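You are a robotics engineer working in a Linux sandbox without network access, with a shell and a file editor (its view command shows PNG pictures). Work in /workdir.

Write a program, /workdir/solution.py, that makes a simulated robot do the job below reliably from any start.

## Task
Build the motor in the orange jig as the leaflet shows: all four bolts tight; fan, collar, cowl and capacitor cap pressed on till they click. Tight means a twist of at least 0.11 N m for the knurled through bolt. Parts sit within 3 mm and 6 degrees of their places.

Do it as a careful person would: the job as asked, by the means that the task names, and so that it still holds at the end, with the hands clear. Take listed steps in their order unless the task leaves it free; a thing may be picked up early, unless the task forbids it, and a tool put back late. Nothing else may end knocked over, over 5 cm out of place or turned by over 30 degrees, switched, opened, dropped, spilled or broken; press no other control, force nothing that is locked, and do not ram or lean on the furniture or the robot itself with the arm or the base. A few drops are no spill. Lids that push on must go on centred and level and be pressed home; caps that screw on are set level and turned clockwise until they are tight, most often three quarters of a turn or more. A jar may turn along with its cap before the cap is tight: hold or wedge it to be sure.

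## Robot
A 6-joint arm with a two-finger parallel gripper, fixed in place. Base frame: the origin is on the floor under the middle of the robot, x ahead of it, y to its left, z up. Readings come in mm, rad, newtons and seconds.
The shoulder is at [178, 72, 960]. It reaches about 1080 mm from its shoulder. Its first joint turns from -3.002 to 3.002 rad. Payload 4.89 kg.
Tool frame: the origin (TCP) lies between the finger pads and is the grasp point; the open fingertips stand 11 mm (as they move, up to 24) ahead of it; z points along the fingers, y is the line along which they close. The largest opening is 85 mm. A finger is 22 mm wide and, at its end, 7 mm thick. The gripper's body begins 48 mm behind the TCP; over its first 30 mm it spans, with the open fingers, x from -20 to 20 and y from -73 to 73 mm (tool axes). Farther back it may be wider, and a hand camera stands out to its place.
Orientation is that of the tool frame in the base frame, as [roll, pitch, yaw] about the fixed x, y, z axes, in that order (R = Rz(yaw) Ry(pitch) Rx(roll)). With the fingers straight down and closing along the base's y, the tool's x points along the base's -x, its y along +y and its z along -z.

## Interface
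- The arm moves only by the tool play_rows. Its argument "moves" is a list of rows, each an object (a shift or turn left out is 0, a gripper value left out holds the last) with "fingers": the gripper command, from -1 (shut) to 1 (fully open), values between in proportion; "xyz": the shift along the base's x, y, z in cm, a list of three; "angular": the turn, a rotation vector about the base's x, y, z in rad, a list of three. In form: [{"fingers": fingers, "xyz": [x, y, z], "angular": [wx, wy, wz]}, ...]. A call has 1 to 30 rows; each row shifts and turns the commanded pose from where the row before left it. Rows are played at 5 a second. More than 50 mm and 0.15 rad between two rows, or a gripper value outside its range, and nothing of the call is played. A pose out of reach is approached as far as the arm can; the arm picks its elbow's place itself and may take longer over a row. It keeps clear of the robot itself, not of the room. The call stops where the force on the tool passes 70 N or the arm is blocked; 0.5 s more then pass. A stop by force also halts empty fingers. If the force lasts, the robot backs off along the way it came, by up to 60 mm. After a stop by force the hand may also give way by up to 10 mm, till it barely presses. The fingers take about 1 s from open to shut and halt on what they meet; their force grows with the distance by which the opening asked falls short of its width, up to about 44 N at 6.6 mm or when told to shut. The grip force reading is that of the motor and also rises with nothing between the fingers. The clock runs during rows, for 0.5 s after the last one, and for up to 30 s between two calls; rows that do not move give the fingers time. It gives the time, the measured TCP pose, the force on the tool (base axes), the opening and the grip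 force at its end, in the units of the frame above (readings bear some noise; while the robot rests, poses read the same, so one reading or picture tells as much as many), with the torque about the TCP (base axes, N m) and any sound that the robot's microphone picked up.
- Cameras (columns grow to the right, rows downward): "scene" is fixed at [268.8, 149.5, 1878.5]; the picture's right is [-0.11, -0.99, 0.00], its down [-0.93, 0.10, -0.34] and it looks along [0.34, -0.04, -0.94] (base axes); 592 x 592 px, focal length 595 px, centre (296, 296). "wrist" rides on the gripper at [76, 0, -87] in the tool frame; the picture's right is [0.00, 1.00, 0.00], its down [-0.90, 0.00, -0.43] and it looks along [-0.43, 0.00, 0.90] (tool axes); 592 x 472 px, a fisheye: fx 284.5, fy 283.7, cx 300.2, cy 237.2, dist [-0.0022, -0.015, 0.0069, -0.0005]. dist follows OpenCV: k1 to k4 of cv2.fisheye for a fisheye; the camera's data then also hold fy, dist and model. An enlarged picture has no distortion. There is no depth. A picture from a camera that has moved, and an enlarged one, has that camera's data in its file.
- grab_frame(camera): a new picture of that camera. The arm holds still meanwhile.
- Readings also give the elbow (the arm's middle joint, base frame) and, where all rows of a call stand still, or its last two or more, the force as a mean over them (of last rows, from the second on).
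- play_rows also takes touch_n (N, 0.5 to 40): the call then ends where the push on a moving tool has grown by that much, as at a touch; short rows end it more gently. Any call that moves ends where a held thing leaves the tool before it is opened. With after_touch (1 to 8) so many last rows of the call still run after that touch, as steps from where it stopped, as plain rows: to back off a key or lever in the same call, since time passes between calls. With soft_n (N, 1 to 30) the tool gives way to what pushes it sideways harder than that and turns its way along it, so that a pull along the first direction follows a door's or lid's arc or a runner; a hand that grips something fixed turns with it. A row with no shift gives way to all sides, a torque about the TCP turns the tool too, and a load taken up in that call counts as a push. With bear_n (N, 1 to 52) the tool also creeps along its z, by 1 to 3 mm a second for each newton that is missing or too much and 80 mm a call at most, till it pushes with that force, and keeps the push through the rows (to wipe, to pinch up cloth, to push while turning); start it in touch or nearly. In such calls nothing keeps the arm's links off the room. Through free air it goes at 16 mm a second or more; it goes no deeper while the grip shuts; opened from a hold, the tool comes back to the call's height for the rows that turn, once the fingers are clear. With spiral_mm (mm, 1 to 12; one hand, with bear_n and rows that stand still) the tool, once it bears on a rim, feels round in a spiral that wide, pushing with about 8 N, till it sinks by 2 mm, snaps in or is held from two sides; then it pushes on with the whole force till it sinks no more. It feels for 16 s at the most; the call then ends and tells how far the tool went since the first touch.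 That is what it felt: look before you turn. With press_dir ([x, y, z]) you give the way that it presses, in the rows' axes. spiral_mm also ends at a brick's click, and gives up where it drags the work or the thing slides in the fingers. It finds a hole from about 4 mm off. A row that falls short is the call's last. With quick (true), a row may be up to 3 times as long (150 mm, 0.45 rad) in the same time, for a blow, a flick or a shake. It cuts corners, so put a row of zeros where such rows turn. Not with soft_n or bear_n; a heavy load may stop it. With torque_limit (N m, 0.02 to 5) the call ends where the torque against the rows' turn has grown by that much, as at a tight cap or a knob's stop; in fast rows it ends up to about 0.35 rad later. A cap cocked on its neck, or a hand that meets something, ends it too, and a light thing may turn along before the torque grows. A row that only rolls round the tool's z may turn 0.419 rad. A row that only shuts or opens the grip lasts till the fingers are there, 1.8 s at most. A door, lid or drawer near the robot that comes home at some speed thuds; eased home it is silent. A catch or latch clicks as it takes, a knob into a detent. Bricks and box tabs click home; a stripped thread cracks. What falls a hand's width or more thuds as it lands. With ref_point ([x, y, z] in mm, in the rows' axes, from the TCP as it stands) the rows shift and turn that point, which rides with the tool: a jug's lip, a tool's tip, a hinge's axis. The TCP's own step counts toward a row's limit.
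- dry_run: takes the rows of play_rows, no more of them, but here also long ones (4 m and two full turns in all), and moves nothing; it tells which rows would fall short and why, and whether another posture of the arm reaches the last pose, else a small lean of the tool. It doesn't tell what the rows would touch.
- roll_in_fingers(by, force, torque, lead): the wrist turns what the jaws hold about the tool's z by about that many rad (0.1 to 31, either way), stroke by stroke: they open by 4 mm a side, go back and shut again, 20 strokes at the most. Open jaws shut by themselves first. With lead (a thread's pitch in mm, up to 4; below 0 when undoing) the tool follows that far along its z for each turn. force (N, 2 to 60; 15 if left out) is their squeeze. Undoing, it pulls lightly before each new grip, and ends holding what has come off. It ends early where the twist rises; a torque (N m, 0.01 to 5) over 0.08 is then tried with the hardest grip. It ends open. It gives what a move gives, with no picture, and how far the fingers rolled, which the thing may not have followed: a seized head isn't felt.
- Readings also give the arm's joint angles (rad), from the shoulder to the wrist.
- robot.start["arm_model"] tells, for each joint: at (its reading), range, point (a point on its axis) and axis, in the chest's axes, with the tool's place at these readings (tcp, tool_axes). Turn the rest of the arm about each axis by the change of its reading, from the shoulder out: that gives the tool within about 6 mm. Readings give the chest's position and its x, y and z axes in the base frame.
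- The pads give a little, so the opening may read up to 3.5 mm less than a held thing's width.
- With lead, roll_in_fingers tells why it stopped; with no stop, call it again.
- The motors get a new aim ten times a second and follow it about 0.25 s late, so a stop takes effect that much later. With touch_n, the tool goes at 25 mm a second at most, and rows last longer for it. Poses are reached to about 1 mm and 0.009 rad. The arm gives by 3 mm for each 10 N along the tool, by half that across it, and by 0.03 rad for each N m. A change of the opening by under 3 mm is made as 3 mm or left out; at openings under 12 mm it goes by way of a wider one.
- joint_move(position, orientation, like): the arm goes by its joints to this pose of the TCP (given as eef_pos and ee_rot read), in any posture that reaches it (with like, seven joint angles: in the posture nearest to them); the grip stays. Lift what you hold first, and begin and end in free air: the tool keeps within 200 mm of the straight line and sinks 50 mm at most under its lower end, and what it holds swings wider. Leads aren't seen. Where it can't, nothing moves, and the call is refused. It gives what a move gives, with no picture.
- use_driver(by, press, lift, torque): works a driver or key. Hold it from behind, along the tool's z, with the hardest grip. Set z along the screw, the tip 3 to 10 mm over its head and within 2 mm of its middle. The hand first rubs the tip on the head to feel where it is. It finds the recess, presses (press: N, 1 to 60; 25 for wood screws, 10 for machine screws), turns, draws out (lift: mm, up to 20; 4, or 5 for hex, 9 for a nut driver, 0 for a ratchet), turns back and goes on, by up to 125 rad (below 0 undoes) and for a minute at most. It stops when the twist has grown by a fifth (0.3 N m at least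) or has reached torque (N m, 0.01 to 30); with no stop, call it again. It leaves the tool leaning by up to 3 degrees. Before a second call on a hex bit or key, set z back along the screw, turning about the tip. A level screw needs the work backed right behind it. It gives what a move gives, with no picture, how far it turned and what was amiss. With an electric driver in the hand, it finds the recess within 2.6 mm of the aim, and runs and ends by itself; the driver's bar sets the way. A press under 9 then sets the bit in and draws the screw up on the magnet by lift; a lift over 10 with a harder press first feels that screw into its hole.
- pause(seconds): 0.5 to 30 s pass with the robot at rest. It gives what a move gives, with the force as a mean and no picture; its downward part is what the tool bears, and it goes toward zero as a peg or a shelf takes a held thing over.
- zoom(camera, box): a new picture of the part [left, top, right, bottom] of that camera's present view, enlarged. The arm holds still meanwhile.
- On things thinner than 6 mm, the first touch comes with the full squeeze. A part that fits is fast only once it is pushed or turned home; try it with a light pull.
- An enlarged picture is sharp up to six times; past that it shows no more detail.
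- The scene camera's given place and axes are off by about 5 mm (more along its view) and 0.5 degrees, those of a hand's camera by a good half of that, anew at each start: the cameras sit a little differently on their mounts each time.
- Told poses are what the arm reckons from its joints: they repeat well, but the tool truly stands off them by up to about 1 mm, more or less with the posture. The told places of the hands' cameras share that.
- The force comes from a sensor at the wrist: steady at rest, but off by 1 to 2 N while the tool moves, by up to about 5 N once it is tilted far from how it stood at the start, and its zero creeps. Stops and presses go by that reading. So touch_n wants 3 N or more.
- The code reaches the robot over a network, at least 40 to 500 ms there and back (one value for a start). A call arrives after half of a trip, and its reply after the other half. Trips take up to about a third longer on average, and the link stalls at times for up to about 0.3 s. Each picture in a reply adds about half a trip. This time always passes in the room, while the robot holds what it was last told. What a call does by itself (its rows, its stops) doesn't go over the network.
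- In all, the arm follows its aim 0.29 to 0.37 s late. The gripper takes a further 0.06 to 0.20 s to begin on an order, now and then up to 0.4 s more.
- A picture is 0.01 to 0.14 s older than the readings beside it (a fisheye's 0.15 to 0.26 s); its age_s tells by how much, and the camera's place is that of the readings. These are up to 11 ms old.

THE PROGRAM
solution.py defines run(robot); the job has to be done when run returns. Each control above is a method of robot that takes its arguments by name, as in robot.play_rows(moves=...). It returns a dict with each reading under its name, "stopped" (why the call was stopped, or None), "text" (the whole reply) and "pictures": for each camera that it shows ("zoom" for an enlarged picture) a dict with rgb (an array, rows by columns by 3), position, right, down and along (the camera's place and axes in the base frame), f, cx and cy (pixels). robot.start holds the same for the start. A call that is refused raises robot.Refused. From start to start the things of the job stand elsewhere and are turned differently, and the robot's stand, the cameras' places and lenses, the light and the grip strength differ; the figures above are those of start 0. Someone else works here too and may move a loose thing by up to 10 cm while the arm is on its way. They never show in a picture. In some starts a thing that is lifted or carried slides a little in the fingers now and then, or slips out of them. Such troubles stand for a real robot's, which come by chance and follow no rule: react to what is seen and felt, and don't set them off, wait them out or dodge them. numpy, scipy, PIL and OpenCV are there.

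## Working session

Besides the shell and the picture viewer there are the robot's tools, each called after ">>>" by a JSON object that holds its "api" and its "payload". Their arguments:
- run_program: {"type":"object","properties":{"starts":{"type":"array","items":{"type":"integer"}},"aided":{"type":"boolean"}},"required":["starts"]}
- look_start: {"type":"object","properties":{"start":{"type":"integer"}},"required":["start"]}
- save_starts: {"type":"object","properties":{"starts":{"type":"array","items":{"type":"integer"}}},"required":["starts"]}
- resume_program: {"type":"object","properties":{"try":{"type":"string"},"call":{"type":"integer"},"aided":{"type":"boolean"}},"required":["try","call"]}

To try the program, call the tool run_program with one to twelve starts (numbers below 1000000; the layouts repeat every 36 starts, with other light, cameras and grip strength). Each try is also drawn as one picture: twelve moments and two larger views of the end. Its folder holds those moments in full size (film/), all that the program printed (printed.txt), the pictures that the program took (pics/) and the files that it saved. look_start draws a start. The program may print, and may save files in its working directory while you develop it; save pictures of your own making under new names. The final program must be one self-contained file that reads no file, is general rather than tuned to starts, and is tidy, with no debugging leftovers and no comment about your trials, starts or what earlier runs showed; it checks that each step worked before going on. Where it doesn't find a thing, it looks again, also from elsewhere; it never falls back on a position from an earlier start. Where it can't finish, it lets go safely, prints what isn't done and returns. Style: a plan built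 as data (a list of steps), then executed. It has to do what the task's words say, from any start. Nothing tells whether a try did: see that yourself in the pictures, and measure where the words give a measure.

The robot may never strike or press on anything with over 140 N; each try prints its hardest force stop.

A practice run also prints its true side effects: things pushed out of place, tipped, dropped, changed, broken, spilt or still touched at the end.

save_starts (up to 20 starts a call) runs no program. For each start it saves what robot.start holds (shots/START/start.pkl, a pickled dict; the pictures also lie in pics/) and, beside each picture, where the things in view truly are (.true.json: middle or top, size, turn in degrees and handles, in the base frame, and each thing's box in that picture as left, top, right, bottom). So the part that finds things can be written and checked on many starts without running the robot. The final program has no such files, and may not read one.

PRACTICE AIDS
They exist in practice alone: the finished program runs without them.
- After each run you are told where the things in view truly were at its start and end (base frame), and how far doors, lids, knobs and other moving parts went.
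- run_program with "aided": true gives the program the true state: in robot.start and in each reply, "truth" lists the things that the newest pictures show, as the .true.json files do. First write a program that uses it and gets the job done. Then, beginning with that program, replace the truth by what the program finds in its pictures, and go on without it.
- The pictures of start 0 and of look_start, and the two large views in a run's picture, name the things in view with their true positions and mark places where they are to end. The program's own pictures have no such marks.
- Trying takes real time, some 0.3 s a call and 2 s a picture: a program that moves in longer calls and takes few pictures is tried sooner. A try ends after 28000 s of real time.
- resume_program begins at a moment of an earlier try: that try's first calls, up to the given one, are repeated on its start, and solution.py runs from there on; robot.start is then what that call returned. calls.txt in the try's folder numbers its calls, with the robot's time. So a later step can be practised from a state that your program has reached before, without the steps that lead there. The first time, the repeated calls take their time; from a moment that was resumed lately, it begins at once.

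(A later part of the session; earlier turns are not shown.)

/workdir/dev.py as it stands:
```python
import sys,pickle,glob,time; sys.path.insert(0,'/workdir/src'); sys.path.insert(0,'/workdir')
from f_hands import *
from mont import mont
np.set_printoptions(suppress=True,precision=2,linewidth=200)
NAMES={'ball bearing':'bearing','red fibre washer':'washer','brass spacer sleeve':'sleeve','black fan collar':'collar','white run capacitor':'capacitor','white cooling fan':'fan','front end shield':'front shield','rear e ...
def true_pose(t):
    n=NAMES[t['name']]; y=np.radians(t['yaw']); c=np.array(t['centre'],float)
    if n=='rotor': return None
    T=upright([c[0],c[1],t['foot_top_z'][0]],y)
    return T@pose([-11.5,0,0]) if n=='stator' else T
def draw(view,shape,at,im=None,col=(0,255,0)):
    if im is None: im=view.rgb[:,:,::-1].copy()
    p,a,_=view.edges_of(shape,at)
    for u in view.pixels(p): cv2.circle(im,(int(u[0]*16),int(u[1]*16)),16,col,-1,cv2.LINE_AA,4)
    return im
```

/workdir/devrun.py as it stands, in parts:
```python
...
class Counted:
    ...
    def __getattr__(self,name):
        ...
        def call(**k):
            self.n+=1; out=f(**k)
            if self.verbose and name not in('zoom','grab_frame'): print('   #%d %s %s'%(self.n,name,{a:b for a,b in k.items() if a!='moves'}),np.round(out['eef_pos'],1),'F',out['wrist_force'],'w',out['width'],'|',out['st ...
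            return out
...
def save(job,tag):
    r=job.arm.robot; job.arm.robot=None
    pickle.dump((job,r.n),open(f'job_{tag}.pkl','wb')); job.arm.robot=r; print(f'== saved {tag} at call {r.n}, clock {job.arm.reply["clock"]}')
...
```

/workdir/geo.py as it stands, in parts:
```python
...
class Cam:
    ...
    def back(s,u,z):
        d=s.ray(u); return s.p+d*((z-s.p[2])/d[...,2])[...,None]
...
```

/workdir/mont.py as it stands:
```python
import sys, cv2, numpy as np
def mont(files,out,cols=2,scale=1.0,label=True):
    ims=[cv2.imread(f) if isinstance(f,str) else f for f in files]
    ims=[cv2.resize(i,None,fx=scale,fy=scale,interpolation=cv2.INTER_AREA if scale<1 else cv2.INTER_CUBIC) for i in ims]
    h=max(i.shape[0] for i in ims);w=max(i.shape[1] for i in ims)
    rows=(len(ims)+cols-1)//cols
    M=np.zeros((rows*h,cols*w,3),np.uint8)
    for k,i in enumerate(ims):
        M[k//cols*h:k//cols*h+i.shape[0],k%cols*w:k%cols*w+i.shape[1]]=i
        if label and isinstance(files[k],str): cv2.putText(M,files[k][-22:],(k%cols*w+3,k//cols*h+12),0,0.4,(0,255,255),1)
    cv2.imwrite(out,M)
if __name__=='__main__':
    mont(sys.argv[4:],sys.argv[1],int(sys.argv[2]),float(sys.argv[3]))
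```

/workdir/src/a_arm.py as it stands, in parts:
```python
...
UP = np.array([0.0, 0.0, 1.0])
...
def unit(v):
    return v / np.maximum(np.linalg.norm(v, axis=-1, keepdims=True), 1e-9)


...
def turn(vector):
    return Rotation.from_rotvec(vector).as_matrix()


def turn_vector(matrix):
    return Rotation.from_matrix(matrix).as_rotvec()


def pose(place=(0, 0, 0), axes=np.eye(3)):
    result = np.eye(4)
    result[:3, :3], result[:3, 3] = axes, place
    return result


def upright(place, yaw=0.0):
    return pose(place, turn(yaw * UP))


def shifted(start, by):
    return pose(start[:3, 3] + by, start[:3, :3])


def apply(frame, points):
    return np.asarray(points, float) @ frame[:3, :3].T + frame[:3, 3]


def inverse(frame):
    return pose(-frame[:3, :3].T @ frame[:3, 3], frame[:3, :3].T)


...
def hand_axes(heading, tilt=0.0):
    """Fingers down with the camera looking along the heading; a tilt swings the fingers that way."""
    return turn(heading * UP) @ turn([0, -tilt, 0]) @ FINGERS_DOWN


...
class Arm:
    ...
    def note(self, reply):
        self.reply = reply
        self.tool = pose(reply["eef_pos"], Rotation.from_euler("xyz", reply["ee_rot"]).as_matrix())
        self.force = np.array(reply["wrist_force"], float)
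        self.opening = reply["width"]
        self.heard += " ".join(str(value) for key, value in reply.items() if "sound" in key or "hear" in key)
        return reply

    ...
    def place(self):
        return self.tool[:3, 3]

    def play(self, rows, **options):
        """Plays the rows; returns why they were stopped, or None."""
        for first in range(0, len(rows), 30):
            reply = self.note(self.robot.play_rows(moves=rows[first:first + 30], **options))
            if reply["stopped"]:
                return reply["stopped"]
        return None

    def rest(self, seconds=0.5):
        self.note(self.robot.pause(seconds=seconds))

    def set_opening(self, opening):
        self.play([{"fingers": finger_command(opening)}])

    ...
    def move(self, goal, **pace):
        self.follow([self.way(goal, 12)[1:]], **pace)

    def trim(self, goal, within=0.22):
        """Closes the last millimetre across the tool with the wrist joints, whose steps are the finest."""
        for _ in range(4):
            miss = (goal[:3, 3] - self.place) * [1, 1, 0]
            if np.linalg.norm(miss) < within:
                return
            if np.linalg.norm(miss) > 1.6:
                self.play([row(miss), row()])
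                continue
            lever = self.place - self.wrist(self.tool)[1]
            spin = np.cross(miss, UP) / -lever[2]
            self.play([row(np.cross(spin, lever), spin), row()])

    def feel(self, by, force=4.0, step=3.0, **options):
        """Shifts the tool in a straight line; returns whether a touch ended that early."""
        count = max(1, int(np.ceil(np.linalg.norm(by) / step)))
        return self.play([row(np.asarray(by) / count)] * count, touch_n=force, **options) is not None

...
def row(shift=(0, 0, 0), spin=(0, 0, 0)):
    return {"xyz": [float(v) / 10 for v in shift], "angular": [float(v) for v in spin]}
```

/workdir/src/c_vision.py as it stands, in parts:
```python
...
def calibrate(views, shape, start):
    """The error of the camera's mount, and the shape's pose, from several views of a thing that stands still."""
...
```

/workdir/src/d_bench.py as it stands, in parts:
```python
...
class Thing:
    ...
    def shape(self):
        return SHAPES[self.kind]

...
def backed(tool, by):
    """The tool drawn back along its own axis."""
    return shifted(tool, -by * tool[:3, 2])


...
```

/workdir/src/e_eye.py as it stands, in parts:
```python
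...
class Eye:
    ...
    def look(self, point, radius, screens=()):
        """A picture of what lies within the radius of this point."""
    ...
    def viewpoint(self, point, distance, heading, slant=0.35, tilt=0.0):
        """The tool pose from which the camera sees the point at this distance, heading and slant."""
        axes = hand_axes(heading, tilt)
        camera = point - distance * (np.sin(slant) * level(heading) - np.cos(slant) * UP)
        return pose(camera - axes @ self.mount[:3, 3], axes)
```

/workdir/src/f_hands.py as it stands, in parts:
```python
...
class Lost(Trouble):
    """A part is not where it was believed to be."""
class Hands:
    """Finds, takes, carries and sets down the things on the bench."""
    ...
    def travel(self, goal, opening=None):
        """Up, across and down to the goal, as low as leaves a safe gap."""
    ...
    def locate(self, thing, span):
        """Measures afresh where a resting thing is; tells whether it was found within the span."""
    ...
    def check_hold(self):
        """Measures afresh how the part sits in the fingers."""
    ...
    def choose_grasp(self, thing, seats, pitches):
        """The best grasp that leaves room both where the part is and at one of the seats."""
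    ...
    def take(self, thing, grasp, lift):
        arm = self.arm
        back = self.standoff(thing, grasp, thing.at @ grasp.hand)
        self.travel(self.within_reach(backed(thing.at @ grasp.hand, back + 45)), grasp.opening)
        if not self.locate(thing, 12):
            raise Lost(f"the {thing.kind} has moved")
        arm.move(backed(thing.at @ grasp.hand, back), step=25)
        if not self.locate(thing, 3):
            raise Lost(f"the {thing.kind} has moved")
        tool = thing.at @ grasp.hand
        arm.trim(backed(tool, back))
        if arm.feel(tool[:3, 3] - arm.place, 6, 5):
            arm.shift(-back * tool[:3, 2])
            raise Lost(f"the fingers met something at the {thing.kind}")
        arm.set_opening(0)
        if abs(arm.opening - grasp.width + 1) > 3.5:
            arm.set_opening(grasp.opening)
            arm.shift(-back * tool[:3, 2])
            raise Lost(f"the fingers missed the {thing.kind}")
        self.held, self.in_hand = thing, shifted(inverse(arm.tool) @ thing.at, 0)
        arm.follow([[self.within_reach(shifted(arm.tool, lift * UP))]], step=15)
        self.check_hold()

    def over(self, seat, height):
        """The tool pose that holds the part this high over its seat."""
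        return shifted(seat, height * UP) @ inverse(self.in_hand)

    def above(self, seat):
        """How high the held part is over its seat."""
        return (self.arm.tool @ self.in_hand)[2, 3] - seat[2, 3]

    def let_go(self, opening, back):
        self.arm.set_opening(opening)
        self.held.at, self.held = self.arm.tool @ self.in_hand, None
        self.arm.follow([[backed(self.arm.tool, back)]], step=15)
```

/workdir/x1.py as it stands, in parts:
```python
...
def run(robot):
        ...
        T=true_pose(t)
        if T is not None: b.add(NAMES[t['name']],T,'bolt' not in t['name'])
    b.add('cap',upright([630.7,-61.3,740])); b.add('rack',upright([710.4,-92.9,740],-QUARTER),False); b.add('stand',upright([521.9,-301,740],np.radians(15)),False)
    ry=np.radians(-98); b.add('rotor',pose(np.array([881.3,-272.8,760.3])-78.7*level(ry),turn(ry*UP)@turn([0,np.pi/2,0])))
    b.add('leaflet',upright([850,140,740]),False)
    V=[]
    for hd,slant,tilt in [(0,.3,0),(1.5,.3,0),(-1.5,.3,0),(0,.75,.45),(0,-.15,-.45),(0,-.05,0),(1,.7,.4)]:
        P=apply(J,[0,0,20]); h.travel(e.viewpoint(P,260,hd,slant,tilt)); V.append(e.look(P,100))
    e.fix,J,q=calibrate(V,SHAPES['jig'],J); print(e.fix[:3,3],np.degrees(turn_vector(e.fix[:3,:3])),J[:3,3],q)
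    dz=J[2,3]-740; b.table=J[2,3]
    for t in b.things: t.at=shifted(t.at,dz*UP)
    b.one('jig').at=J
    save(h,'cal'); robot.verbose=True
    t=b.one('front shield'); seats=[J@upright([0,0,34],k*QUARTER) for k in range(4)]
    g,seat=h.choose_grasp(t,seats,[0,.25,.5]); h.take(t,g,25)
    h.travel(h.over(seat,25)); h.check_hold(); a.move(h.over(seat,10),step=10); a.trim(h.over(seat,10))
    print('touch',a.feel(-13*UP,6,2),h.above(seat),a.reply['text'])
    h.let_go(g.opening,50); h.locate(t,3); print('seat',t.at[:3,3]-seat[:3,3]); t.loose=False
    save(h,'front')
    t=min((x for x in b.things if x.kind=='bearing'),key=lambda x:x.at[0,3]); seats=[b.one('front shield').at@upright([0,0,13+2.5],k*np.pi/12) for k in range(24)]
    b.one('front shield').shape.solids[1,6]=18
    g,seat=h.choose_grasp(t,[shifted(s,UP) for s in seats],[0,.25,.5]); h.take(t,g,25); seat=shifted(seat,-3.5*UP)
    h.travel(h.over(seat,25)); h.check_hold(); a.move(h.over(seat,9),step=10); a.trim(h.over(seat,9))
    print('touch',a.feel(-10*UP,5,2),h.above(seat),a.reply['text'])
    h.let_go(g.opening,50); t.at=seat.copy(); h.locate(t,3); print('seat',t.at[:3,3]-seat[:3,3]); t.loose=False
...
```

```bash
cd /workdir; cat > solution.py <<'E'
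import sys; sys.path.insert(0,'/workdir')
from devrun import *
def run(robot):
    robot=Counted(robot); h=Hands(robot); a=h.arm; e=h.eye
    J=upright([620.4,68.9,740]); V=[]
    for hd,slant,tilt in [(0,.3,0),(1.5,.3,0),(-1.5,.3,0),(0,.75,.45),(0,-.15,-.45),(0,-.05,0),(1,.7,.4)]:
        P=apply(J,[0,0,20]); a.move(e.viewpoint(P,260,hd,slant,tilt)); V.append(e.look(P,100))
    fix,J,q=calibrate(V,SHAPES['jig'],J); e.mount=e.mount@fix; print(e.mount[:3,3],J[:3,3],q)
    G=pose([620,70,830],hand_axes(0.0)); G0=a.tool.copy(); a.move(G); a.rest()
    aim=G.copy(); ref=[]
    def show(tag):
        v=e.look(apply(J,[0,0,20]),90); at,q=fit([v],SHAPES['jig'],J,(5,5,5,.02,.02,.02)); T=J@inverse(at)@a.tool
        if not ref: ref.extend([T,a.tool.copy()])
        d=lambda A,B: np.r_[A[:3,3]-B[:3,3],1000*turn_vector(A[:3,:3]@B[:3,:3].T)].round(1)
        print(tag,'cmd',d(aim,G),'read',d(a.tool,ref[1]),'seen',d(T,ref[0]))
    show('0')
    for name,sh,spin,n in (('y',[0,.25,0],[0,0,0],8),('x',[.25,0,0],[0,0,0],8),('rx',[0,0,0],[.002,0,0],8),('rz',[0,0,0],[0,0,.002],8),('z',[0,0,-.6],[0,0,0],6)):
        for k in range(n):
            a.play([row(sh,spin),row()]); aim=pose(aim[:3,3]+sh,turn(spin)@aim[:3,:3]); show(name)
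E
```

```text
(no output)
```

>>> {"api": "run_program", "payload": {"starts": [0]}}

```text
start 0: the program ran to its end; ended at 71 s after 93 calls; force stops 0; side effects: none; picture: runs/012_start0/film.png
truly, at the start (base frame, mm): front end shield middle [555.0, 239.0, 749.0], turned -123.0 degrees; ball bearing middle [782.0, 107.0, 744.0], turned 163.0 degrees; teal motor stator middle [742.0, 222.0, 777.0], turned 80.0 degrees; motor rotor middle [881.0, -272.0, 760.0], turned -8.0 degrees; brass spacer sleeve middle [782.0, -226.0, 749.0], turned -174.0 degrees; ball bearing middle [599.0, -10.0, 744.0], turned 15.0 degrees; red fibre washer middle [521.0, -300.0, 755.0], turned -75.0 degrees; rear end shield middle [556.0, 500.0, 750.0], turned -27.0 degrees; white run capacitor middle [635.0, -345.0, 767.0], turned -75.0 degrees; knurled through bolt middle [710.0, -146.0, 790.0], turned -90.0 degrees; knurled through bolt middle [710.0, -178.0, 790.0], turned -90.0 degrees; knurled through bolt middle [710.0, -210.0, 790.0], turned -90.0 degrees; knurled through bolt middle [710.0, -242.0, 790.0], turned -90.0 degrees; white cooling fan middle [556.0, -172.0, 751.0], turned 92.0 degrees; black fan collar middle [702.0, -5.0, 744.0], turned 35.0 degrees; teal fan cowl middle [712.0, 501.0, 769.0], turned -25.0 degrees
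truly, at the end (base frame, mm): front end shield middle [555.0, 239.0, 749.0], turned -123.0 degrees; ball bearing middle [782.0, 107.0, 744.0], turned 163.0 degrees; teal motor stator middle [742.0, 222.0, 777.0], turned 80.0 degrees; motor rotor middle [881.0, -272.0, 760.0], turned -8.0 degrees; brass spacer sleeve middle [782.0, -226.0, 749.0], turned -174.0 degrees; ball bearing middle [599.0, -10.0, 744.0], turned 15.0 degrees; red fibre washer middle [521.0, -300.0, 755.0], turned -75.0 degrees; rear end shield middle [556.0, 500.0, 750.0], turned -27.0 degrees; white run capacitor middle [635.0, -345.0, 767.0], turned -75.0 degrees; knurled through bolt middle [710.0, -146.0, 790.0], turned -90.0 degrees; knurled through bolt middle [710.0, -178.0, 790.0], turned -90.0 degrees; knurled through bolt middle [710.0, -210.0, 790.0], turned -90.0 degrees; knurled through bolt middle [710.0, -242.0, 790.0], turned -90.0 degrees; white cooling fan middle [556.0, -172.0, 751.0], turned 92.0 degrees; black fan collar middle [702.0, -5.0, 744.0], turned 35.0 degrees; teal fan cowl middle [712.0, 501.0, 769.0], turned -25.0 degrees
n [ 1.2  2.  -0.  -1.   0.2 -0.1]
x cmd [2. 2. 0. 0. 0. 0.] read [1.2 1.8 0.2 0.  0.  0. ] seen [ 1.2  2.  -0.  -1.   0.1 -0.1]
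rx cmd [2. 2. 0. 2. 0. 0.] read [1.2 1.8 0.2 0.  0.  0. ] seen [ 1.2  1.9 -0.  -0.8  0.3 -0.1]
rx cmd [2. 2. 0. 4. 0. 0.] read [1.2 1.8 0.2 0.  0.  0. ] seen [ 1.2  1.9  0.  -0.9  0.3 -0.1]
rx cmd [2. 2. 0. 6. 0. 0.] read [1.2 1.8 0.2 0.  0.  0. ] seen [ 1.2  1.9  0.  -0.8  0.3 -0.1]
rx cmd [2. 2. 0. 8. 0. 0.] read [ 1.2  1.8  0.2  9.  -1.  -0. ] seen [ 1.2  1.8  0.   7.8 -0.8 -0.2]
rx cmd [ 2.  2.  0. 10.  0.  0.] read [ 1.2  1.8  0.2  9.  -1.  -0. ] seen [ 1.2  1.8 -0.   8.1 -0.5 -0.2]
rx cmd [ 2.  2.  0. 12.  0.  0.] read [ 1.2  1.8  0.2  9.  -1.  -0. ] seen [ 1.2  1.8  0.   7.9 -0.7 -0.2]
rx cmd [ 2.  2.  0. 14.  0.  0.] read [ 1.2  1.8  0.2  9.  -1.  -0. ] seen [ 1.2  1.9  0.   7.7 -0.5 -0.3]
rx cmd [ 2.  2.  0. 16.  0.  0.] read [ 1.2  1.8  0.2  9.  -1.  -0. ] seen [ 1.2  1.9 -0.   7.8 -0.6 -0.2]
rz cmd [ 2.  2.  0. 16.  0.  2.] read [ 1.2  1.8  0.2  9.  -1.  -0. ] seen [ 1.2  1.8  0.   8.1 -0.6 -0.1]
rz cmd [ 2.  2.  0. 16.  0.  4.] read [ 1.2  1.8  0.2  9.  -1.  -0. ] seen [ 1.2  1.8  0.   7.9 -0.5 -0.2]
rz cmd [ 2.  2.  0. 16.  0.  6.] read [ 1.2  1.8  0.2  9.  -1.  -0. ] seen [ 1.2  1.8  0.   8.  -0.7 -0.2]
rz cmd [ 2.   2.   0.  16.   0.1  8. ] read [ 1.2  1.7  0.2 17.  -1.9  9.9] seen [ 1.2  1.6 -0.  17.1 -1.7  9. ]
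rz cmd [ 2.   2.   0.  16.   0.1 10. ] read [ 1.2  1.7  0.2 17.  -0.9  8.9] seen [ 1.2  1.7 -0.  16.7 -1.8  8.7]
rz cmd [ 2.   2.   0.  16.   0.1 12. ] read [ 1.2  1.7  0.2 17.  -0.9  8.9] seen [ 1.2  1.7 -0.  17.2 -1.8  8.8]
rz cmd [ 2.   2.   0.  16.   0.1 14. ] read [ 1.2  1.7  0.2 17.  -0.9  8.9] seen [ 1.2  1.7 -0.  17.  -1.8  8.6]
rz cmd [ 2.   2.   0.  16.   0.1 16. ] read [ 1.2  1.7  0.2 17.  -0.9  8.9] seen [ 1.2  1.7 -0.  17.2 -1.8  8.7]
z cmd [ 2.   2.  -0.6 16.   0.1 16. ] read [ 0.9  1.8 -0.8 17.  -0.9  8.9] seen [ 1.2  1.7 -1.  17.4 -1.7  8.7]
z cmd [ 2.   2.  -1.2 16.   0.1 16. ] read [ 0.9  1.8 -0.7 17.  -0.9  8.9] seen [ 1.2  1.6 -1.  17.5 -1.6  8.9]
z cmd [ 2.   2.  -1.8 16.   0.1 16. ] read [ 1.   1.9 -1.8 17.  -0.9  8.9] seen [ 1.2  1.6 -2.  17.5 -1.   8.8]
z cmd [ 2.   2.  -2.4 16.   0.1 16. ] read [ 1.   1.9 -1.8 17.  -0.9  8.9] seen [ 1.2  1.6 -2.  17.4 -1.1  9. ]
z cmd [ 2.   2.  -3.  16.   0.1 16. ] read [ 1.   1.9 -2.9 17.  -0.9  8.9] seen [ 1.1  1.7 -3.  17.4 -1.6  8.9]
z cmd [ 2.   2.  -3.6 16.   0.1 16. ] read [ 1.3  1.9 -3.7 17.  -0.9  8.9] seen [ 1.1  1.7 -4.  17.2 -1.4  9. ]
```

```bash
cd /workdir; cat runs/012_start0/printed.txt | head -18
```

```text
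[ 74.19   0.55 -83.06] [619.63  70.27 739.97] 0.9586114819759679
0 cmd [0. 0. 0. 0. 0. 0.] read [0. 0. 0. 0. 0. 0.] seen [0. 0. 0. 0. 0. 0.]
y cmd [0.  0.2 0.  0.  0.  0. ] read [ 0.  -0.1  0.   0.   0.   0. ] seen [-0.  -0.1 -0.   0.   0.1  0.2]
y cmd [0.  0.5 0.  0.  0.  0. ] read [0. 0. 0. 0. 0. 0.] seen [ 0.  -0.  -0.  -0.   0.5  0.3]
y cmd [0.  0.8 0.  0.  0.  0. ] read [ 0.  -0.1  0.   0.   0.   0. ] seen [-0.  -0.1 -0.   0.1  0.   0.3]
y cmd [0. 1. 0. 0. 0. 0.] read [0.  1.1 0.2 0.  0.  0. ] seen [ 0.1  1.1 -0.  -0.8  0.3 -0.2]
y cmd [0.  1.2 0.  0.  0.  0. ] read [0.1 1.1 0.2 0.  0.  0. ] seen [ 0.1  1.1 -0.  -0.8  0.2 -0.1]
y cmd [0.  1.5 0.  0.  0.  0. ] read [0.  1.1 0.2 0.  0.  0. ] seen [ 0.1  1.1 -0.  -0.8  0.1 -0.1]
y cmd [0.  1.8 0.  0.  0.  0. ] read [0.  1.1 0.2 0.  0.  0. ] seen [ 0.1  1.1 -0.  -0.8  0.2 -0.1]
y cmd [0. 2. 0. 0. 0. 0.] read [0.1 1.1 0.2 0.  0.  0. ] seen [ 0.1  1.1 -0.  -0.7  0.1 -0. ]
x cmd [0.2 2.  0.  0.  0.  0. ] read [0.  1.1 0.2 0.  0.  0. ] seen [ 0.1  1.1 -0.  -0.9  0.3 -0.2]
x cmd [0.5 2.  0.  0.  0.  0. ] read [0.  2.1 0.1 0.  0.  0. ] seen [ 0.1  1.3 -0.  -1.2  0.3 -0.5]
x cmd [0.8 2.  0.  0.  0.  0. ] read [0.  2.2 0.  0.  0.  0. ] seen [ 0.2  2.1 -0.1 -1.2  0.3 -0.3]
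x cmd [1. 2. 0. 0. 0. 0.] read [0.  2.2 0.  0.  0.  0. ] seen [ 0.2  2.1 -0.  -1.1  0.2 -0.2]
x cmd [1.2 2.  0.  0.  0.  0. ] read [1.3 1.8 0.2 0.  0.  0. ] seen [ 1.2  2.  -0.  -1.4 -0.2 -0.3]
x cmd [1.5 2.  0.  0.  0.  0. ] read [1.2 1.8 0.2 0.  0.  0. ] seen [ 1.2  2.  -0.  -1.3  0.1 -0.2]
x cmd [1.8 2.  0.  0.  0.  0. ] read [1.2 1.8 0.2 0.  0.  0. ] seen [ 1.2  2.  -0.  -1.   0.2 -0.1]
x cmd [2. 2. 0. 0. 0. 0.] read [1.2 1.8 0.2 0.  0.  0. ] seen [ 1.2  2.  -0.  -1.   0.1 -0.1]
```

```bash
cd /workdir; python3 - <<'E'
s=open('solution.py').read()
s=s[:s.index("    for name,sh,spin,n in")]+'''    def go(tag,sh,spin=(0,0,0),n=1,**k):
        nonlocal aim
        a.play([row(np.array(sh)/n,np.array(spin)/n)]*n+[row()],**k); aim=pose(aim[:3,3]+sh,turn(np.array(spin,float))@aim[:3,:3]); show(tag)
    for k in range(4):
        go('out',[6.2,6.3,6],[.03,.031,.032]); go('in ',[-6,-6,-6],[-.028,-.028,-.028])
    for k in range(4): go('z  ',[.25,.25,8*(-1)**k],n=2)
    for k in range(3):
        go('out',[1.7,1.7,0]); go('in ',[-1.4,-1.4,0])
    for k in range(3):
        go('far',[40,30,0],n=1); go('in ',[-39.7,-29.7,0],n=4)
    go('dn ',[0,0,-10],n=10,touch_n=8)
'''
open('solution.py','w').write(s)
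E
```

```text
(no output)
```

>>> {"api": "run_program", "payload": {"starts": [0]}}

```text
start 0: the program ran to its end; ended at 60 s after 67 calls; force stops 0; side effects: none; picture: runs/013_start0/film.png
truly, at the start (base frame, mm): front end shield middle [555.0, 239.0, 749.0], turned -123.0 degrees; ball bearing middle [782.0, 107.0, 744.0], turned 163.0 degrees; teal motor stator middle [742.0, 222.0, 777.0], turned 80.0 degrees; motor rotor middle [881.0, -272.0, 760.0], turned -8.0 degrees; brass spacer sleeve middle [782.0, -226.0, 749.0], turned -174.0 degrees; ball bearing middle [599.0, -10.0, 744.0], turned 15.0 degrees; red fibre washer middle [521.0, -300.0, 755.0], turned -75.0 degrees; rear end shield middle [556.0, 500.0, 750.0], turned -27.0 degrees; white run capacitor middle [635.0, -345.0, 767.0], turned -75.0 degrees; knurled through bolt middle [710.0, -146.0, 790.0], turned -90.0 degrees; knurled through bolt middle [710.0, -178.0, 790.0], turned -90.0 degrees; knurled through bolt middle [710.0, -210.0, 790.0], turned -90.0 degrees; knurled through bolt middle [710.0, -242.0, 790.0], turned -90.0 degrees; white cooling fan middle [556.0, -172.0, 751.0], turned 92.0 degrees; black fan collar middle [702.0, -5.0, 744.0], turned 35.0 degrees; teal fan cowl middle [712.0, 501.0, 769.0], turned -25.0 degrees
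truly, at the end (base frame, mm): front end shield middle [555.0, 239.0, 749.0], turned -123.0 degrees; ball bearing middle [782.0, 107.0, 744.0], turned 163.0 degrees; teal motor stator middle [742.0, 222.0, 777.0], turned 80.0 degrees; motor rotor middle [881.0, -272.0, 760.0], turned -8.0 degrees; brass spacer sleeve middle [782.0, -226.0, 749.0], turned -174.0 degrees; ball bearing middle [599.0, -10.0, 744.0], turned 15.0 degrees; red fibre washer middle [521.0, -300.0, 755.0], turned -75.0 degrees; rear end shield middle [556.0, 500.0, 750.0], turned -27.0 degrees; white run capacitor middle [635.0, -345.0, 767.0], turned -75.0 degrees; knurled through bolt middle [710.0, -146.0, 790.0], turned -90.0 degrees; knurled through bolt middle [710.0, -178.0, 790.0], turned -90.0 degrees; knurled through bolt middle [710.0, -210.0, 790.0], turned -90.0 degrees; knurled through bolt middle [710.0, -242.0, 790.0], turned -90.0 degrees; white cooling fan middle [556.0, -172.0, 751.0], turned 92.0 degrees; black fan collar middle [702.0, -5.0, 744.0], turned 35.0 degrees; teal fan cowl middle [712.0, 501.0, 769.0], turned -25.0 degrees
9.5 29.1]
in  cmd [0.4 0.6 0.  4.  6.1 8. ] read [ 0.9  1.   0.4  6.   4.  -0. ] seen [0.7 0.7 0.2 5.  3.3 0.2]
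out cmd [ 6.6  6.9  6.  34.  37.  40. ] read [ 7.   7.   6.5 35.  37.9 39.1] seen [ 7.1  6.9  5.8 34.4 38.7 38.8]
in  cmd [ 0.6  0.9  0.   6.   9.1 12. ] read [0.8 0.7 0.6 5.9 7.  4.9] seen [0.7 0.5 0.1 7.3 6.8 4.8]
out cmd [ 6.8  7.2  6.  36.  40.  44. ] read [ 7.   6.9  6.1 39.1 36.  37.1] seen [ 7.1  6.7  6.  38.3 36.7 37. ]
in  cmd [ 0.8  1.2  0.   7.9 12.1 15.9] read [ 1.   1.5  1.   9.9 13.1  9.9] seen [ 0.9  1.5  0.8  9.6 12.  10.3]
z   cmd [ 1.1  1.4  8.   7.9 12.1 15.9] read [ 1.   1.7  8.2  9.9 13.1  9.9] seen [ 1.   1.6  8.1  9.  12.2 10.5]
z   cmd [ 1.3  1.7  0.   7.9 12.1 15.9] read [ 1.8  1.5  0.2  9.9 13.1  9.9] seen [ 1.7  1.6 -0.   9.2 12.3 10.5]
z   cmd [ 1.6  1.9  8.   7.9 12.1 15.9] read [ 1.8  1.8  8.5  9.9 13.1  9.9] seen [ 1.7  1.5  8.4  9.7 12.  10.6]
z   cmd [ 1.8  2.2  0.   7.9 12.1 15.9] read [ 1.7  1.8  0.   9.9 13.1  9.9] seen [ 1.8  1.6  0.   9.7 12.2 10.6]
out cmd [ 3.5  3.9  0.   7.9 12.1 15.9] read [ 3.3  3.7  0.3  9.9 13.1  9.9] seen [ 3.3  3.6  0.2  8.7 12.4 10.5]
in  cmd [ 2.1  2.5  0.   7.9 12.1 15.9] read [ 2.2  2.7  0.3  9.9 13.1  9.9] seen [ 2.2  2.7  0.2  8.9 12.2 10.6]
out cmd [ 3.8  4.2  0.   7.9 12.1 15.9] read [ 3.5  3.8  0.2  9.9 13.1  9.9] seen [ 3.6  3.7  0.2  8.9 12.2 10.5]
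in  cmd [ 2.4  2.8  0.   7.9 12.1 15.9] read [ 2.6  2.9  0.5  9.9 13.1  9.9] seen [ 2.5  2.8  0.3  9.2 12.4 10.6]
out cmd [ 4.1  4.5  0.   7.9 12.1 15.9] read [ 3.9  4.1  0.4  9.9 13.1  9.9] seen [ 3.8  3.9  0.3  8.6 12.3 10.1]
in  cmd [ 2.7  3.1  0.   7.9 12.1 15.9] read [ 2.8  3.1  0.7  9.9 13.1  9.9] seen [ 2.8  3.   0.4  8.4 12.  10.1]
far cmd [42.7 33.1  0.   7.9 12.1 15.9] read [42.6 33.  -0.3  7.9 13.1  9.9] seen [42.6 32.7 -0.6  8.  14.1 10.8]
in  cmd [ 3.   3.4  0.   7.9 12.1 15.9] read [ 3.4  4.   0.1  9.9 13.1  9.9] seen [ 3.4  3.9  0.   9.  11.1 10.2]
far cmd [43.  33.4  0.   7.9 12.1 15.9] read [42.8 33.3  0.   7.9 13.1  9.9] seen [42.6 33.2 -0.1  8.2 14.4 10.6]
in  cmd [ 3.3  3.7  0.   7.9 12.1 15.9] read [ 3.9  4.   0.2  9.9 13.1  9.9] seen [ 3.8  3.7  0.2  9.3 11.6 10.5]
far cmd [43.3 33.7  0.   7.9 12.1 15.9] read [43.8 34.4  0.2  7.9 13.1  9.9] seen [43.2 34.2  0.1  7.9 14.4 11.1]
in  cmd [ 3.6  4.   0.   7.9 12.1 15.9] read [ 4.2  4.5  0.5  9.9 13.1  9.9] seen [ 4.2  4.3  0.3  9.4 11.4 10.5]
dn  cmd [  3.6   4.  -10.    7.9  12.1  15.9] read [ 4.6  4.5 -9.6  9.9 13.1  9.9] seen [ 4.5  4.1 -9.7  9.8 12.4 10.5]
```

```bash
cd /workdir; cat runs/013_start0/printed.txt | head -6
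```

```text
[ 73.67   0.52 -83.41] [619.59  70.25 739.99] 0.916
0 cmd [0. 0. 0. 0. 0. 0.] read [0. 0. 0. 0. 0. 0.] seen [0. 0. 0. 0. 0. 0.]
out cmd [ 6.2  6.3  6.  30.  31.  32. ] read [ 6.2  6.2  6.5 33.5 26.7 28.4] seen [ 6.3  6.2  6.4 33.5 26.7 29.1]
in  cmd [0.2 0.3 0.  2.  3.  4. ] read [ 0.7  0.3  0.5  3.   4.  -0. ] seen [ 0.6  0.2  0.4  3.4  3.4 -0.7]
out cmd [ 6.4  6.6  6.  32.  34.  36. ] read [ 6.4  6.5  6.1 33.4 30.7 28.3] seen [ 6.4  6.4  6.2 34.5 29.5 29.1]
in  cmd [0.4 0.6 0.  4.  6.1 8. ] read [ 0.9  1.   0.4  6.   4.  -0. ] seen [0.7 0.7 0.2 5.  3.3 0.2]
```

```bash
cd /workdir; python3 - <<'E'
s=open('solution.py').read()
s=s[:s.index("    for k in range(4):\n        go('out'")]+'''    for k in range(6):
        aim=pose(G[:3,3]+np.array([.3,-.45,.1])*k,turn(np.array([.002,.001,.003])*k)@G[:3,:3]); c=a.reply['clock']
        a.note(robot.joint_move(position=[float(v) for v in aim[:3,3]],orientation=[float(v) for v in Rotation.from_matrix(aim[:3,:3]).as_euler('xyz')])); show('joint %.1f'%(a.reply['clock']-c))
        go('dn   ',[0,0,-10],n=4,touch_n=8); go('up   ',[0,0,10],n=2)
    print(a.reply['text'])
'''
open('solution.py','w').write(s)
E
```

```text
(no output)
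```

>>> {"api": "run_program", "payload": {"starts": [0]}}

```text
start 0: the program ran to its end; ended at 52 s after 53 calls; force stops 0; side effects: none; picture: runs/014_start0/film.png
truly, at the start (base frame, mm): front end shield middle [555.0, 239.0, 749.0], turned -123.0 degrees; ball bearing middle [782.0, 107.0, 744.0], turned 163.0 degrees; teal motor stator middle [742.0, 222.0, 777.0], turned 80.0 degrees; motor rotor middle [881.0, -272.0, 760.0], turned -8.0 degrees; brass spacer sleeve middle [782.0, -226.0, 749.0], turned -174.0 degrees; ball bearing middle [599.0, -10.0, 744.0], turned 15.0 degrees; red fibre washer middle [521.0, -300.0, 755.0], turned -75.0 degrees; rear end shield middle [556.0, 500.0, 750.0], turned -27.0 degrees; white run capacitor middle [635.0, -345.0, 767.0], turned -75.0 degrees; knurled through bolt middle [710.0, -146.0, 790.0], turned -90.0 degrees; knurled through bolt middle [710.0, -178.0, 790.0], turned -90.0 degrees; knurled through bolt middle [710.0, -210.0, 790.0], turned -90.0 degrees; knurled through bolt middle [710.0, -242.0, 790.0], turned -90.0 degrees; white cooling fan middle [556.0, -172.0, 751.0], turned 92.0 degrees; black fan collar middle [702.0, -5.0, 744.0], turned 35.0 degrees; teal fan cowl middle [712.0, 501.0, 769.0], turned -25.0 degrees
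truly, at the end (base frame, mm): front end shield middle [555.0, 239.0, 749.0], turned -123.0 degrees; ball bearing middle [782.0, 107.0, 744.0], turned 163.0 degrees; teal motor stator middle [742.0, 222.0, 777.0], turned 80.0 degrees; motor rotor middle [881.0, -272.0, 760.0], turned -8.0 degrees; brass spacer sleeve middle [782.0, -226.0, 749.0], turned -174.0 degrees; ball bearing middle [599.0, -10.0, 744.0], turned 15.0 degrees; red fibre washer middle [521.0, -300.0, 755.0], turned -75.0 degrees; rear end shield middle [556.0, 500.0, 750.0], turned -27.0 degrees; white run capacitor middle [635.0, -345.0, 767.0], turned -75.0 degrees; knurled through bolt middle [710.0, -146.0, 790.0], turned -90.0 degrees; knurled through bolt middle [710.0, -178.0, 790.0], turned -90.0 degrees; knurled through bolt middle [710.0, -210.0, 790.0], turned -90.0 degrees; knurled through bolt middle [710.0, -242.0, 790.0], turned -90.0 degrees; white cooling fan middle [556.0, -172.0, 751.0], turned 92.0 degrees; black fan collar middle [702.0, -5.0, 744.0], turned 35.0 degrees; teal fan cowl middle [712.0, 501.0, 769.0], turned -25.0 degrees
0. 0. 0.]
joint 1.0 cmd [0. 0. 0. 0. 0. 0.] read [0. 0. 0. 0. 0. 0.] seen [-0.   0.  -0.  -0.2 -0.1 -0. ]
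dn    cmd [  0.   0. -10.   0.   0.   0.] read [-0.6  0.3 -9.5  0.   0.   0. ] seen [-0.6  0.2 -9.6 -0.8  0.5 -0.3]
up    cmd [0. 0. 0. 0. 0. 0.] read [-0.8  0.2  0.2  0.   0.   0. ] seen [-0.7  0.2 -0.   0.   0.5 -0.1]
joint 1.0 cmd [ 0.3 -0.5  0.1  2.   1.   3. ] read [0.3 0.2 0.1 0.  0.  0. ] seen [ 0.4  0.1 -0.1 -0.5  0.7 -0.2]
dn    cmd [ 0.3 -0.5 -9.9  2.   1.   3. ] read [-0.6  0.2 -9.5  0.   0.   0. ] seen [-0.5  0.3 -9.5 -0.9 -0.2 -0.4]
up    cmd [ 0.3 -0.5  0.1  2.   1.   3. ] read [-0.2  0.2  0.3  0.   0.   0. ] seen [-0.1  0.2  0.2 -0.1  0.3 -0.1]
joint 0.9 cmd [ 0.6 -0.9  0.2  4.   2.   6. ] read [-0.1  0.2  0.3  0.   0.   0. ] seen [-0.1  0.2  0.2 -0.1  0.   0.3]
dn    cmd [ 0.6 -0.9 -9.8  4.   2.   6. ] read [ 0.  -0.3 -9.2  0.   0.   0. ] seen [ 0.2 -0.5 -9.3 -1.6  0.7 -0.4]
up    cmd [ 0.6 -0.9  0.2  4.   2.   6. ] read [ 0.2 -0.5  0.7  0.   0.   0. ] seen [ 0.  -0.5  0.5 -0.   0.5 -0.1]
joint 1.0 cmd [ 0.9 -1.3  0.3  6.   3.   9. ] read [ 0.2 -0.5  0.6  0.   0.   0. ] seen [ 0.  -0.6  0.4  0.1  0.5  0. ]
dn    cmd [ 0.9 -1.3 -9.7  6.   3.   9. ] read [ 0.8 -0.5 -9.8  0.   0.   0. ] seen [ 0.8 -0.5 -9.9 -0.9  0.3 -0.4]
up    cmd [ 0.9 -1.3  0.3  6.   3.   9. ] read [ 1.  -0.3  0.9  0.   0.   0. ] seen [ 0.8 -0.6  0.7  0.3  0.6  0.1]
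joint 1.0 cmd [ 1.2 -1.8  0.4  8.   4.  12. ] read [ 0.6 -1.5  0.8  0.   0.   9. ] seen [ 0.7 -1.5  0.7 -0.6  0.9  8.8]
dn    cmd [ 1.2 -1.8 -9.6  8.   4.  12. ] read [ 1.  -1.5 -9.8  0.   0.   9. ] seen [ 0.9 -1.4 -9.8 -1.   0.3  8.5]
up    cmd [ 1.2 -1.8  0.4  8.   4.  12. ] read [ 0.6 -1.3  0.3  0.   0.   9. ] seen [ 0.7 -1.4  0.2 -0.3  0.5  8.7]
joint 1.0 cmd [ 1.5 -2.2  0.5 10.   5.  15. ] read [ 0.7 -1.3  0.3  0.   0.   9. ] seen [ 0.7 -1.4  0.2 -1.1  0.5  8.5]
dn    cmd [ 1.5 -2.2 -9.5 10.   5.  15. ] read [ 1.7 -1.7 -9.   0.   0.   9. ] seen [ 1.6 -1.4 -9.3 -0.8  0.5  8.7]
up    cmd [ 1.5 -2.2  0.5 10.   5.  15. ] read [ 1.4 -1.3  0.6  0.   0.   9. ] seen [ 1.4 -1.4  0.5 -0.5  0.6  8.8]
clock: 51.4
eef_pos: [621.7, 68.0, 830.3]
ee_rot: [3.138, -0.002, -3.129]
wrist_force: [-0.2, -0.8, -0.3]
wrist_torque: [0.12, -0.02, -0.02]
width: 85.3
grasp_force: 0.2
joint angles: [-0.12, 0.417, 0.0, 1.936, 2.349, 1.567, -0.133]
elbow: [231.0, -14.0, 1349.0]
joints allow a turn about the tool's z of: [3.142, -2.793]
chest position: [0.1, 0.0, 960.1]
chest axes: [[1.0, 0.0, 0.0], [0.0, 1.0, 0.0], [0.0, 0.0, 1.0]]
```

```bash
cd /workdir; cat runs/014_start0/printed.txt | head -6
```

```text
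[ 73.97   0.73 -83.07] [619.54  70.27 739.66] 0.9746666666666667
0 cmd [0. 0. 0. 0. 0. 0.] read [0. 0. 0. 0. 0. 0.] seen [0. 0. 0. 0. 0. 0.]
joint 1.0 cmd [0. 0. 0. 0. 0. 0.] read [0. 0. 0. 0. 0. 0.] seen [-0.   0.  -0.  -0.2 -0.1 -0. ]
dn    cmd [  0.   0. -10.   0.   0.   0.] read [-0.6  0.3 -9.5  0.   0.   0. ] seen [-0.6  0.2 -9.6 -0.8  0.5 -0.3]
up    cmd [0. 0. 0. 0. 0. 0.] read [-0.8  0.2  0.2  0.   0.   0. ] seen [-0.7  0.2 -0.   0.   0.5 -0.1]
joint 1.0 cmd [ 0.3 -0.5  0.1  2.   1.   3. ] read [0.3 0.2 0.1 0.  0.  0. ] seen [ 0.4  0.1 -0.1 -0.5  0.7 -0.2]
```

```bash
cd /workdir
python3 - <<'E'
p='/workdir/src/a_arm.py'; s=open(p).read()
old=s[s.index('    def trim('):s.index('    def feel(')]
new='''    def trim(self, goal, within=0.55):
        """Closes the last millimetre sideways. The arm skips smaller steps, so it swings out and back."""
        for _ in range(3):
            miss = (goal[:3, 3] - self.place) * [1, 1, 0]
            if np.linalg.norm(miss) < within:
                return
            self.play([row(miss + 1.5 * unit(miss)), row(-1.5 * unit(miss)), row()])

'''
s=s.replace(old,new); open(p,'w').write(s)
p='/workdir/src/f_hands.py'; s=open(p).read()
old=s[s.index('        arm.trim(backed(tool, back))'):s.index('        arm.set_opening(0)')]
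new='''        snug = grasp.opening - grasp.width < 3
        for aside in (0, 0.6, -0.6, 0, 1.2, -1.2) if snug else (0,):
            start = shifted(backed(tool, back), aside * tool[:3, 1])
            arm.trim(start, 0.35 if snug else 0.8)
            if not arm.feel((tool[2, 3] - arm.place[2]) / tool[2, 2] * tool[:3, 2], 7, 5):
                break
            arm.move(start, step=10)
        else:
            raise Lost(f"the fingers met something at the {thing.kind}")
'''
s=s.replace(old,new); open(p,'w').write(s)
s=open('x1.py').read()
s=s.replace("e.fix,J,q=calibrate(V,SHAPES['jig'],J); print(e.fix[:3,3],np.degrees(turn_vector(e.fix[:3,:3])),J[:3,3],q)","fix,J,q=calibrate(V,SHAPES['jig'],J); e.mount=e.mount@fix; print(e.mount[:3,3],J[:3,3],q)").replace(",a.reply['text'])",")")
s+='''    t=b.one('rotor'); rack=b.one('rack'); h.travel(e.viewpoint(apply(rack.at,[0,0,52]),200,0)); h.locate(rack,4)
    seats=[rack.at@upright([0,0,8],k*np.pi/12) for k in range(24)]; rack.shape.solids[0,6]=52
    g,seat=h.choose_grasp(t,seats,[-.785,.785,-.6,.6,-.95,.95]); print(g and (g.pitch,g.width,(seat@g.hand)[:3,2])); h.take(t,g,25)
    h.travel(h.over(seat,70)); h.check_hold(); a.move(h.over(seat,48),step=10); a.trim(h.over(seat,48))
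    save(h,'rotorin')
    print('touch',a.feel(-58*UP,7,3),h.above(seat))
    h.let_go(g.opening,60); h.locate(t,3); print('seat',t.at[:3,3]-seat[:3,3])
    save(h,'rotor')
'''
open('solution.py','w').write(s)
E
cat > show.sh <<'E'
#!/bin/bash
# show.sh [pattern] : printed output of the newest run
d=$(ls -d /workdir/runs/* | tail -1); echo $d; cut -c1-170 $d/printed.txt | grep -E "${1:-.}"
E
chmod +x show.sh
python3 - <<'E'
p='/workdir/devrun.py'; s=open(p).read()
s=s.replace("'|',out['stopped'])","'|',(out['stopped'] or '')[:60])")
s+='''
import builtins
_log=None
def print(*a):
    """dev prints go to a file, to keep the tool's reply short"""
    with open('log.txt','a') as f: builtins.print(*a,file=f)
'''
open(p,'w').write(s)
E
sed -i 's#printed.txt#log.txt#' show.sh
```

```text
(no output)
```

>>> {"api": "run_program", "payload": {"starts": [0], "aided": true}}

```text
start 0: the program crashed; ended at 87 s after 56 calls; force stops 0; side effects: none; picture: runs/015_start0/film.png
truly, at the start (base frame, mm): front end shield middle [555.0, 239.0, 749.0], turned -123.0 degrees; ball bearing middle [782.0, 107.0, 744.0], turned 163.0 degrees; teal motor stator middle [742.0, 222.0, 777.0], turned 80.0 degrees; motor rotor middle [881.0, -272.0, 760.0], turned -8.0 degrees; brass spacer sleeve middle [782.0, -226.0, 749.0], turned -174.0 degrees; ball bearing middle [599.0, -10.0, 744.0], turned 15.0 degrees; red fibre washer middle [521.0, -300.0, 755.0], turned -75.0 degrees; rear end shield middle [556.0, 500.0, 750.0], turned -27.0 degrees; white run capacitor middle [635.0, -345.0, 767.0], turned -75.0 degrees; knurled through bolt middle [710.0, -146.0, 790.0], turned -90.0 degrees; knurled through bolt middle [710.0, -178.0, 790.0], turned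 -90.0 degrees; knurled through bolt middle [710.0, -210.0, 790.0], turned -90.0 degrees; knurled through bolt middle [710.0, -242.0, 790.0], turned -90.0 degrees; white cooling fan middle [556.0, -172.0, 751.0], turned 92.0 degrees; black fan collar middle [702.0, -5.0, 744.0], turned 35.0 degrees; teal fan cowl middle [712.0, 501.0, 769.0], turned -25.0 degrees
truly, at the end (base frame, mm): front end shield middle [620.0, 70.0, 783.0], turned -180.0 degrees; ball bearing middle [782.0, 107.0, 744.0], turned 163.0 degrees; teal motor stator middle [742.0, 222.0, 777.0], turned 80.0 degrees; motor rotor middle [881.0, -272.0, 760.0], turned -8.0 degrees; brass spacer sleeve middle [782.0, -226.0, 749.0], turned -174.0 degrees; ball bearing middle [620.0, 70.0, 791.0], turned 105.0 degrees; red fibre washer middle [521.0, -300.0, 755.0], turned -75.0 degrees; rear end shield middle [556.0, 500.0, 750.0], turned -27.0 degrees; white run capacitor middle [635.0, -345.0, 767.0], turned -75.0 degrees; knurled through bolt middle [710.0, -146.0, 790.0], turned -90.0 degrees; knurled through bolt middle [710.0, -178.0, 790.0], turned -90.0 degrees; knurled through bolt middle [710.0, -210.0, 790.0], turned -90.0 degrees; knurled through bolt middle [710.0, -242.0, 790.0], turned -90.0 degrees; white cooling fan middle [556.0, -172.0, 751.0], turned 92.0 degrees; black fan collar middle [702.0, -5.0, 744.0], turned 35.0 degrees; teal fan cowl middle [712.0, 501.0, 769.0], turned -25.0 degrees
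Traceback (most recent call last):
  File "solution.py", line 35, in run
    h.travel(h.over(seat,35)); h.check_hold(); a.move(h.over(seat,17),step=10); a.trim(h.over(seat,17))
    ~~~~~~~~^^^^^^^^^^^^^^^^^
  File "/workdir/src/f_hands.py", line 45, in travel
    arm.follow([route[:1], route[1:], [goal]], opening=opening)
    ~~~~~~~~~~^^^^^^^^^^^^^^^^^^^^^^^^^^^^^^^^^^^^^^^^^^^^^^^^^
  File "/workdir/src/a_arm.py", line 190, in follow
    raise Trouble("the arm was stopped on its way: " + stopped)
a_arm.Trouble: the arm was stopped on its way: stopped in row 5: the held thing left the tool; the commanded pose is now the measured one
```

```bash
cd /workdir; ./show.sh | grep -v "play_rows {}"
```

```text
/workdir/runs/015_start0
[ 73.96   0.4  -83.54] [619.6   70.12 740.31] 0.9826666666666667
== saved cal at call 14, clock 27.6
   #16 locate front shield: moved [-0.26  0.1  -0.07] [-0.    0.    0.41] share 0.95 in tool [ 1.   -0.1  89.96] z -0.1
   #18 locate front shield: moved [0.09 0.28 0.1 ] [-0.01  0.01 -0.07] share 0.98 in tool [-0.58 -0.01 44.06] z 0.0
   #19 play_rows {'touch_n': 7} [554.5 238.7 772.7] F [1.0, -0.1, 0.4] w 49.1 | 
   #22 hold front shield: moved [-0.14 -0.37  0.04] [-0.06  0.04  0.  ] share 0.97 in tool [-0.41  0.04 32.33] z 25.3
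   #24 hold front shield: moved [ 0.03  0.   -0.01] [ 0.01 -0.02  0.01] share 0.92 in tool [-0.44  0.05 32.34] z 58.8
   #26 play_rows {'touch_n': 6} [619.   70.2 806.6] F [0.0, -0.4, 0.4] w 38.4 | stopped in row 7: the force on the tool changed by as much a
touch True -0.049151380137800516
   #29 locate front shield: moved [ 0.29 -0.21  0.01] [ 0.01  0.01 -0.01] share 0.93 in tool [-0.65  0.   82.03] z 34.0
seat [ 0.06 -0.2  -0.04]
== saved front at call 29, clock 49.3
   #31 locate bearing: moved [-0.11  0.72 -0.13] [ 0. -0.  0.] share 1.00 in tool [ 0.82 -0.52 85.52] z -0.1
   #33 locate bearing: moved [ 0.43 -0.01  0.01] [-0.01 -0.01 -0.  ] share 1.00 in tool [-0.3   0.19 40.91] z -0.1
   #34 play_rows {'touch_n': 7} [599.1  -9.3 766.3] F [0.2, -0.7, 0.4] w 39.2 | 
   #37 hold bearing: moved [-0.19 -0.24 -0.05] [-0.07 -0.2   0.  ] share 1.00 in tool [-0.34  0.06 26.35] z 24.9
   #39 hold bearing: moved [-0.02  0.02 -0.01] [0.05 0.1  0.  ] share 0.99 in tool [-0.32  0.08 26.36] z 71.9
   #42 play_rows {'touch_n': 5} [619.3  69.7 815.9] F [0.3, -1.0, 0.2] w 28.8 | stopped in row 5: the force on the tool changed by as much a
touch True 2.2760901478790174
   #45 locate bearing: moved [ 0.   -0.14 -0.28] [ 0.01  0.01 -0.  ] share 1.00 in tool [-0.39  0.22 78.62] z 46.7
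seat [ 0.   -0.14 -0.28]
== saved bearing at call 45, clock 71.4
   #47 locate stator: moved [-0.29  1.26 -0.  ] [ 0.02 -0.   -0.25] share 0.95 in tool [ -0.21   1.11 138.59] z -0.0
   #49 locate stator: moved [ 0.34 -0.46  0.1 ] [-0.01 -0.01  0.01] share 0.97 in tool [-0.58  0.2  92.99] z 0.1
   #52 play_rows {'touch_n': 7} [740.1 211.3 792.3] F [-0.4, 0.5, 0.8] w 85.3 | 
   #55 hold stator: moved [-0.46  0.33  0.14] [-0.03 -0.04  0.05] share 0.99 in tool [-0.21  0.08 52.05] z 24.6
```

```bash
cd /workdir; ./show.sh | tail -9; python3 mont.py /tmp/a.png 2 0.8 runs/015_start0/o_055*.jpg runs/015_start0/film/$(ls runs/015_start0/film | tail -1); ls runs/015_start0/film
```

```text
   #48 play_rows {} [740.  210.9 833.4] F [0.3, -0.9, 0.9] w 85.3 | 
   #49 locate stator: moved [ 0.34 -0.46  0.1 ] [-0.01 -0.01  0.01] share 0.97 in tool [-0.58  0.2  92.99] z 0.1
   #50 play_rows {} [740.  212.  833.8] F [0.3, -0.7, 0.5] w 85.3 | 
   #51 play_rows {} [740.  211.4 833.6] F [-0.3, -0.2, 0.0] w 85.3 | 
   #52 play_rows {'touch_n': 7} [740.1 211.3 792.3] F [-0.4, 0.5, 0.8] w 85.3 | 
   #53 play_rows {} [739.6 211.6 792.6] F [2.1, -0.9, 0.4] w 84.0 | 
   #54 play_rows {} [739.4 211.3 817. ] F [-0.1, -0.4, -9.8] w 84.0 | 
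   #55 hold stator: moved [-0.46  0.33  0.14] [-0.03 -0.04  0.05] share 0.99 in tool [-0.21  0.08 52.05] z 24.6
   #56 play_rows {} [734.3 205.6 870. ] F [0.0, 0.0, 0.6] w 40.0 | stopped in row 5: the held thing left the tool; the commande
00_0s.png
01_8s.png
02_22s.png
03_28s.png
04_33s.png
05_38s.png
06_49s.png
07_55s.png
08_64s.png
09_70s.png
10_82s.png
11_87s.png
```

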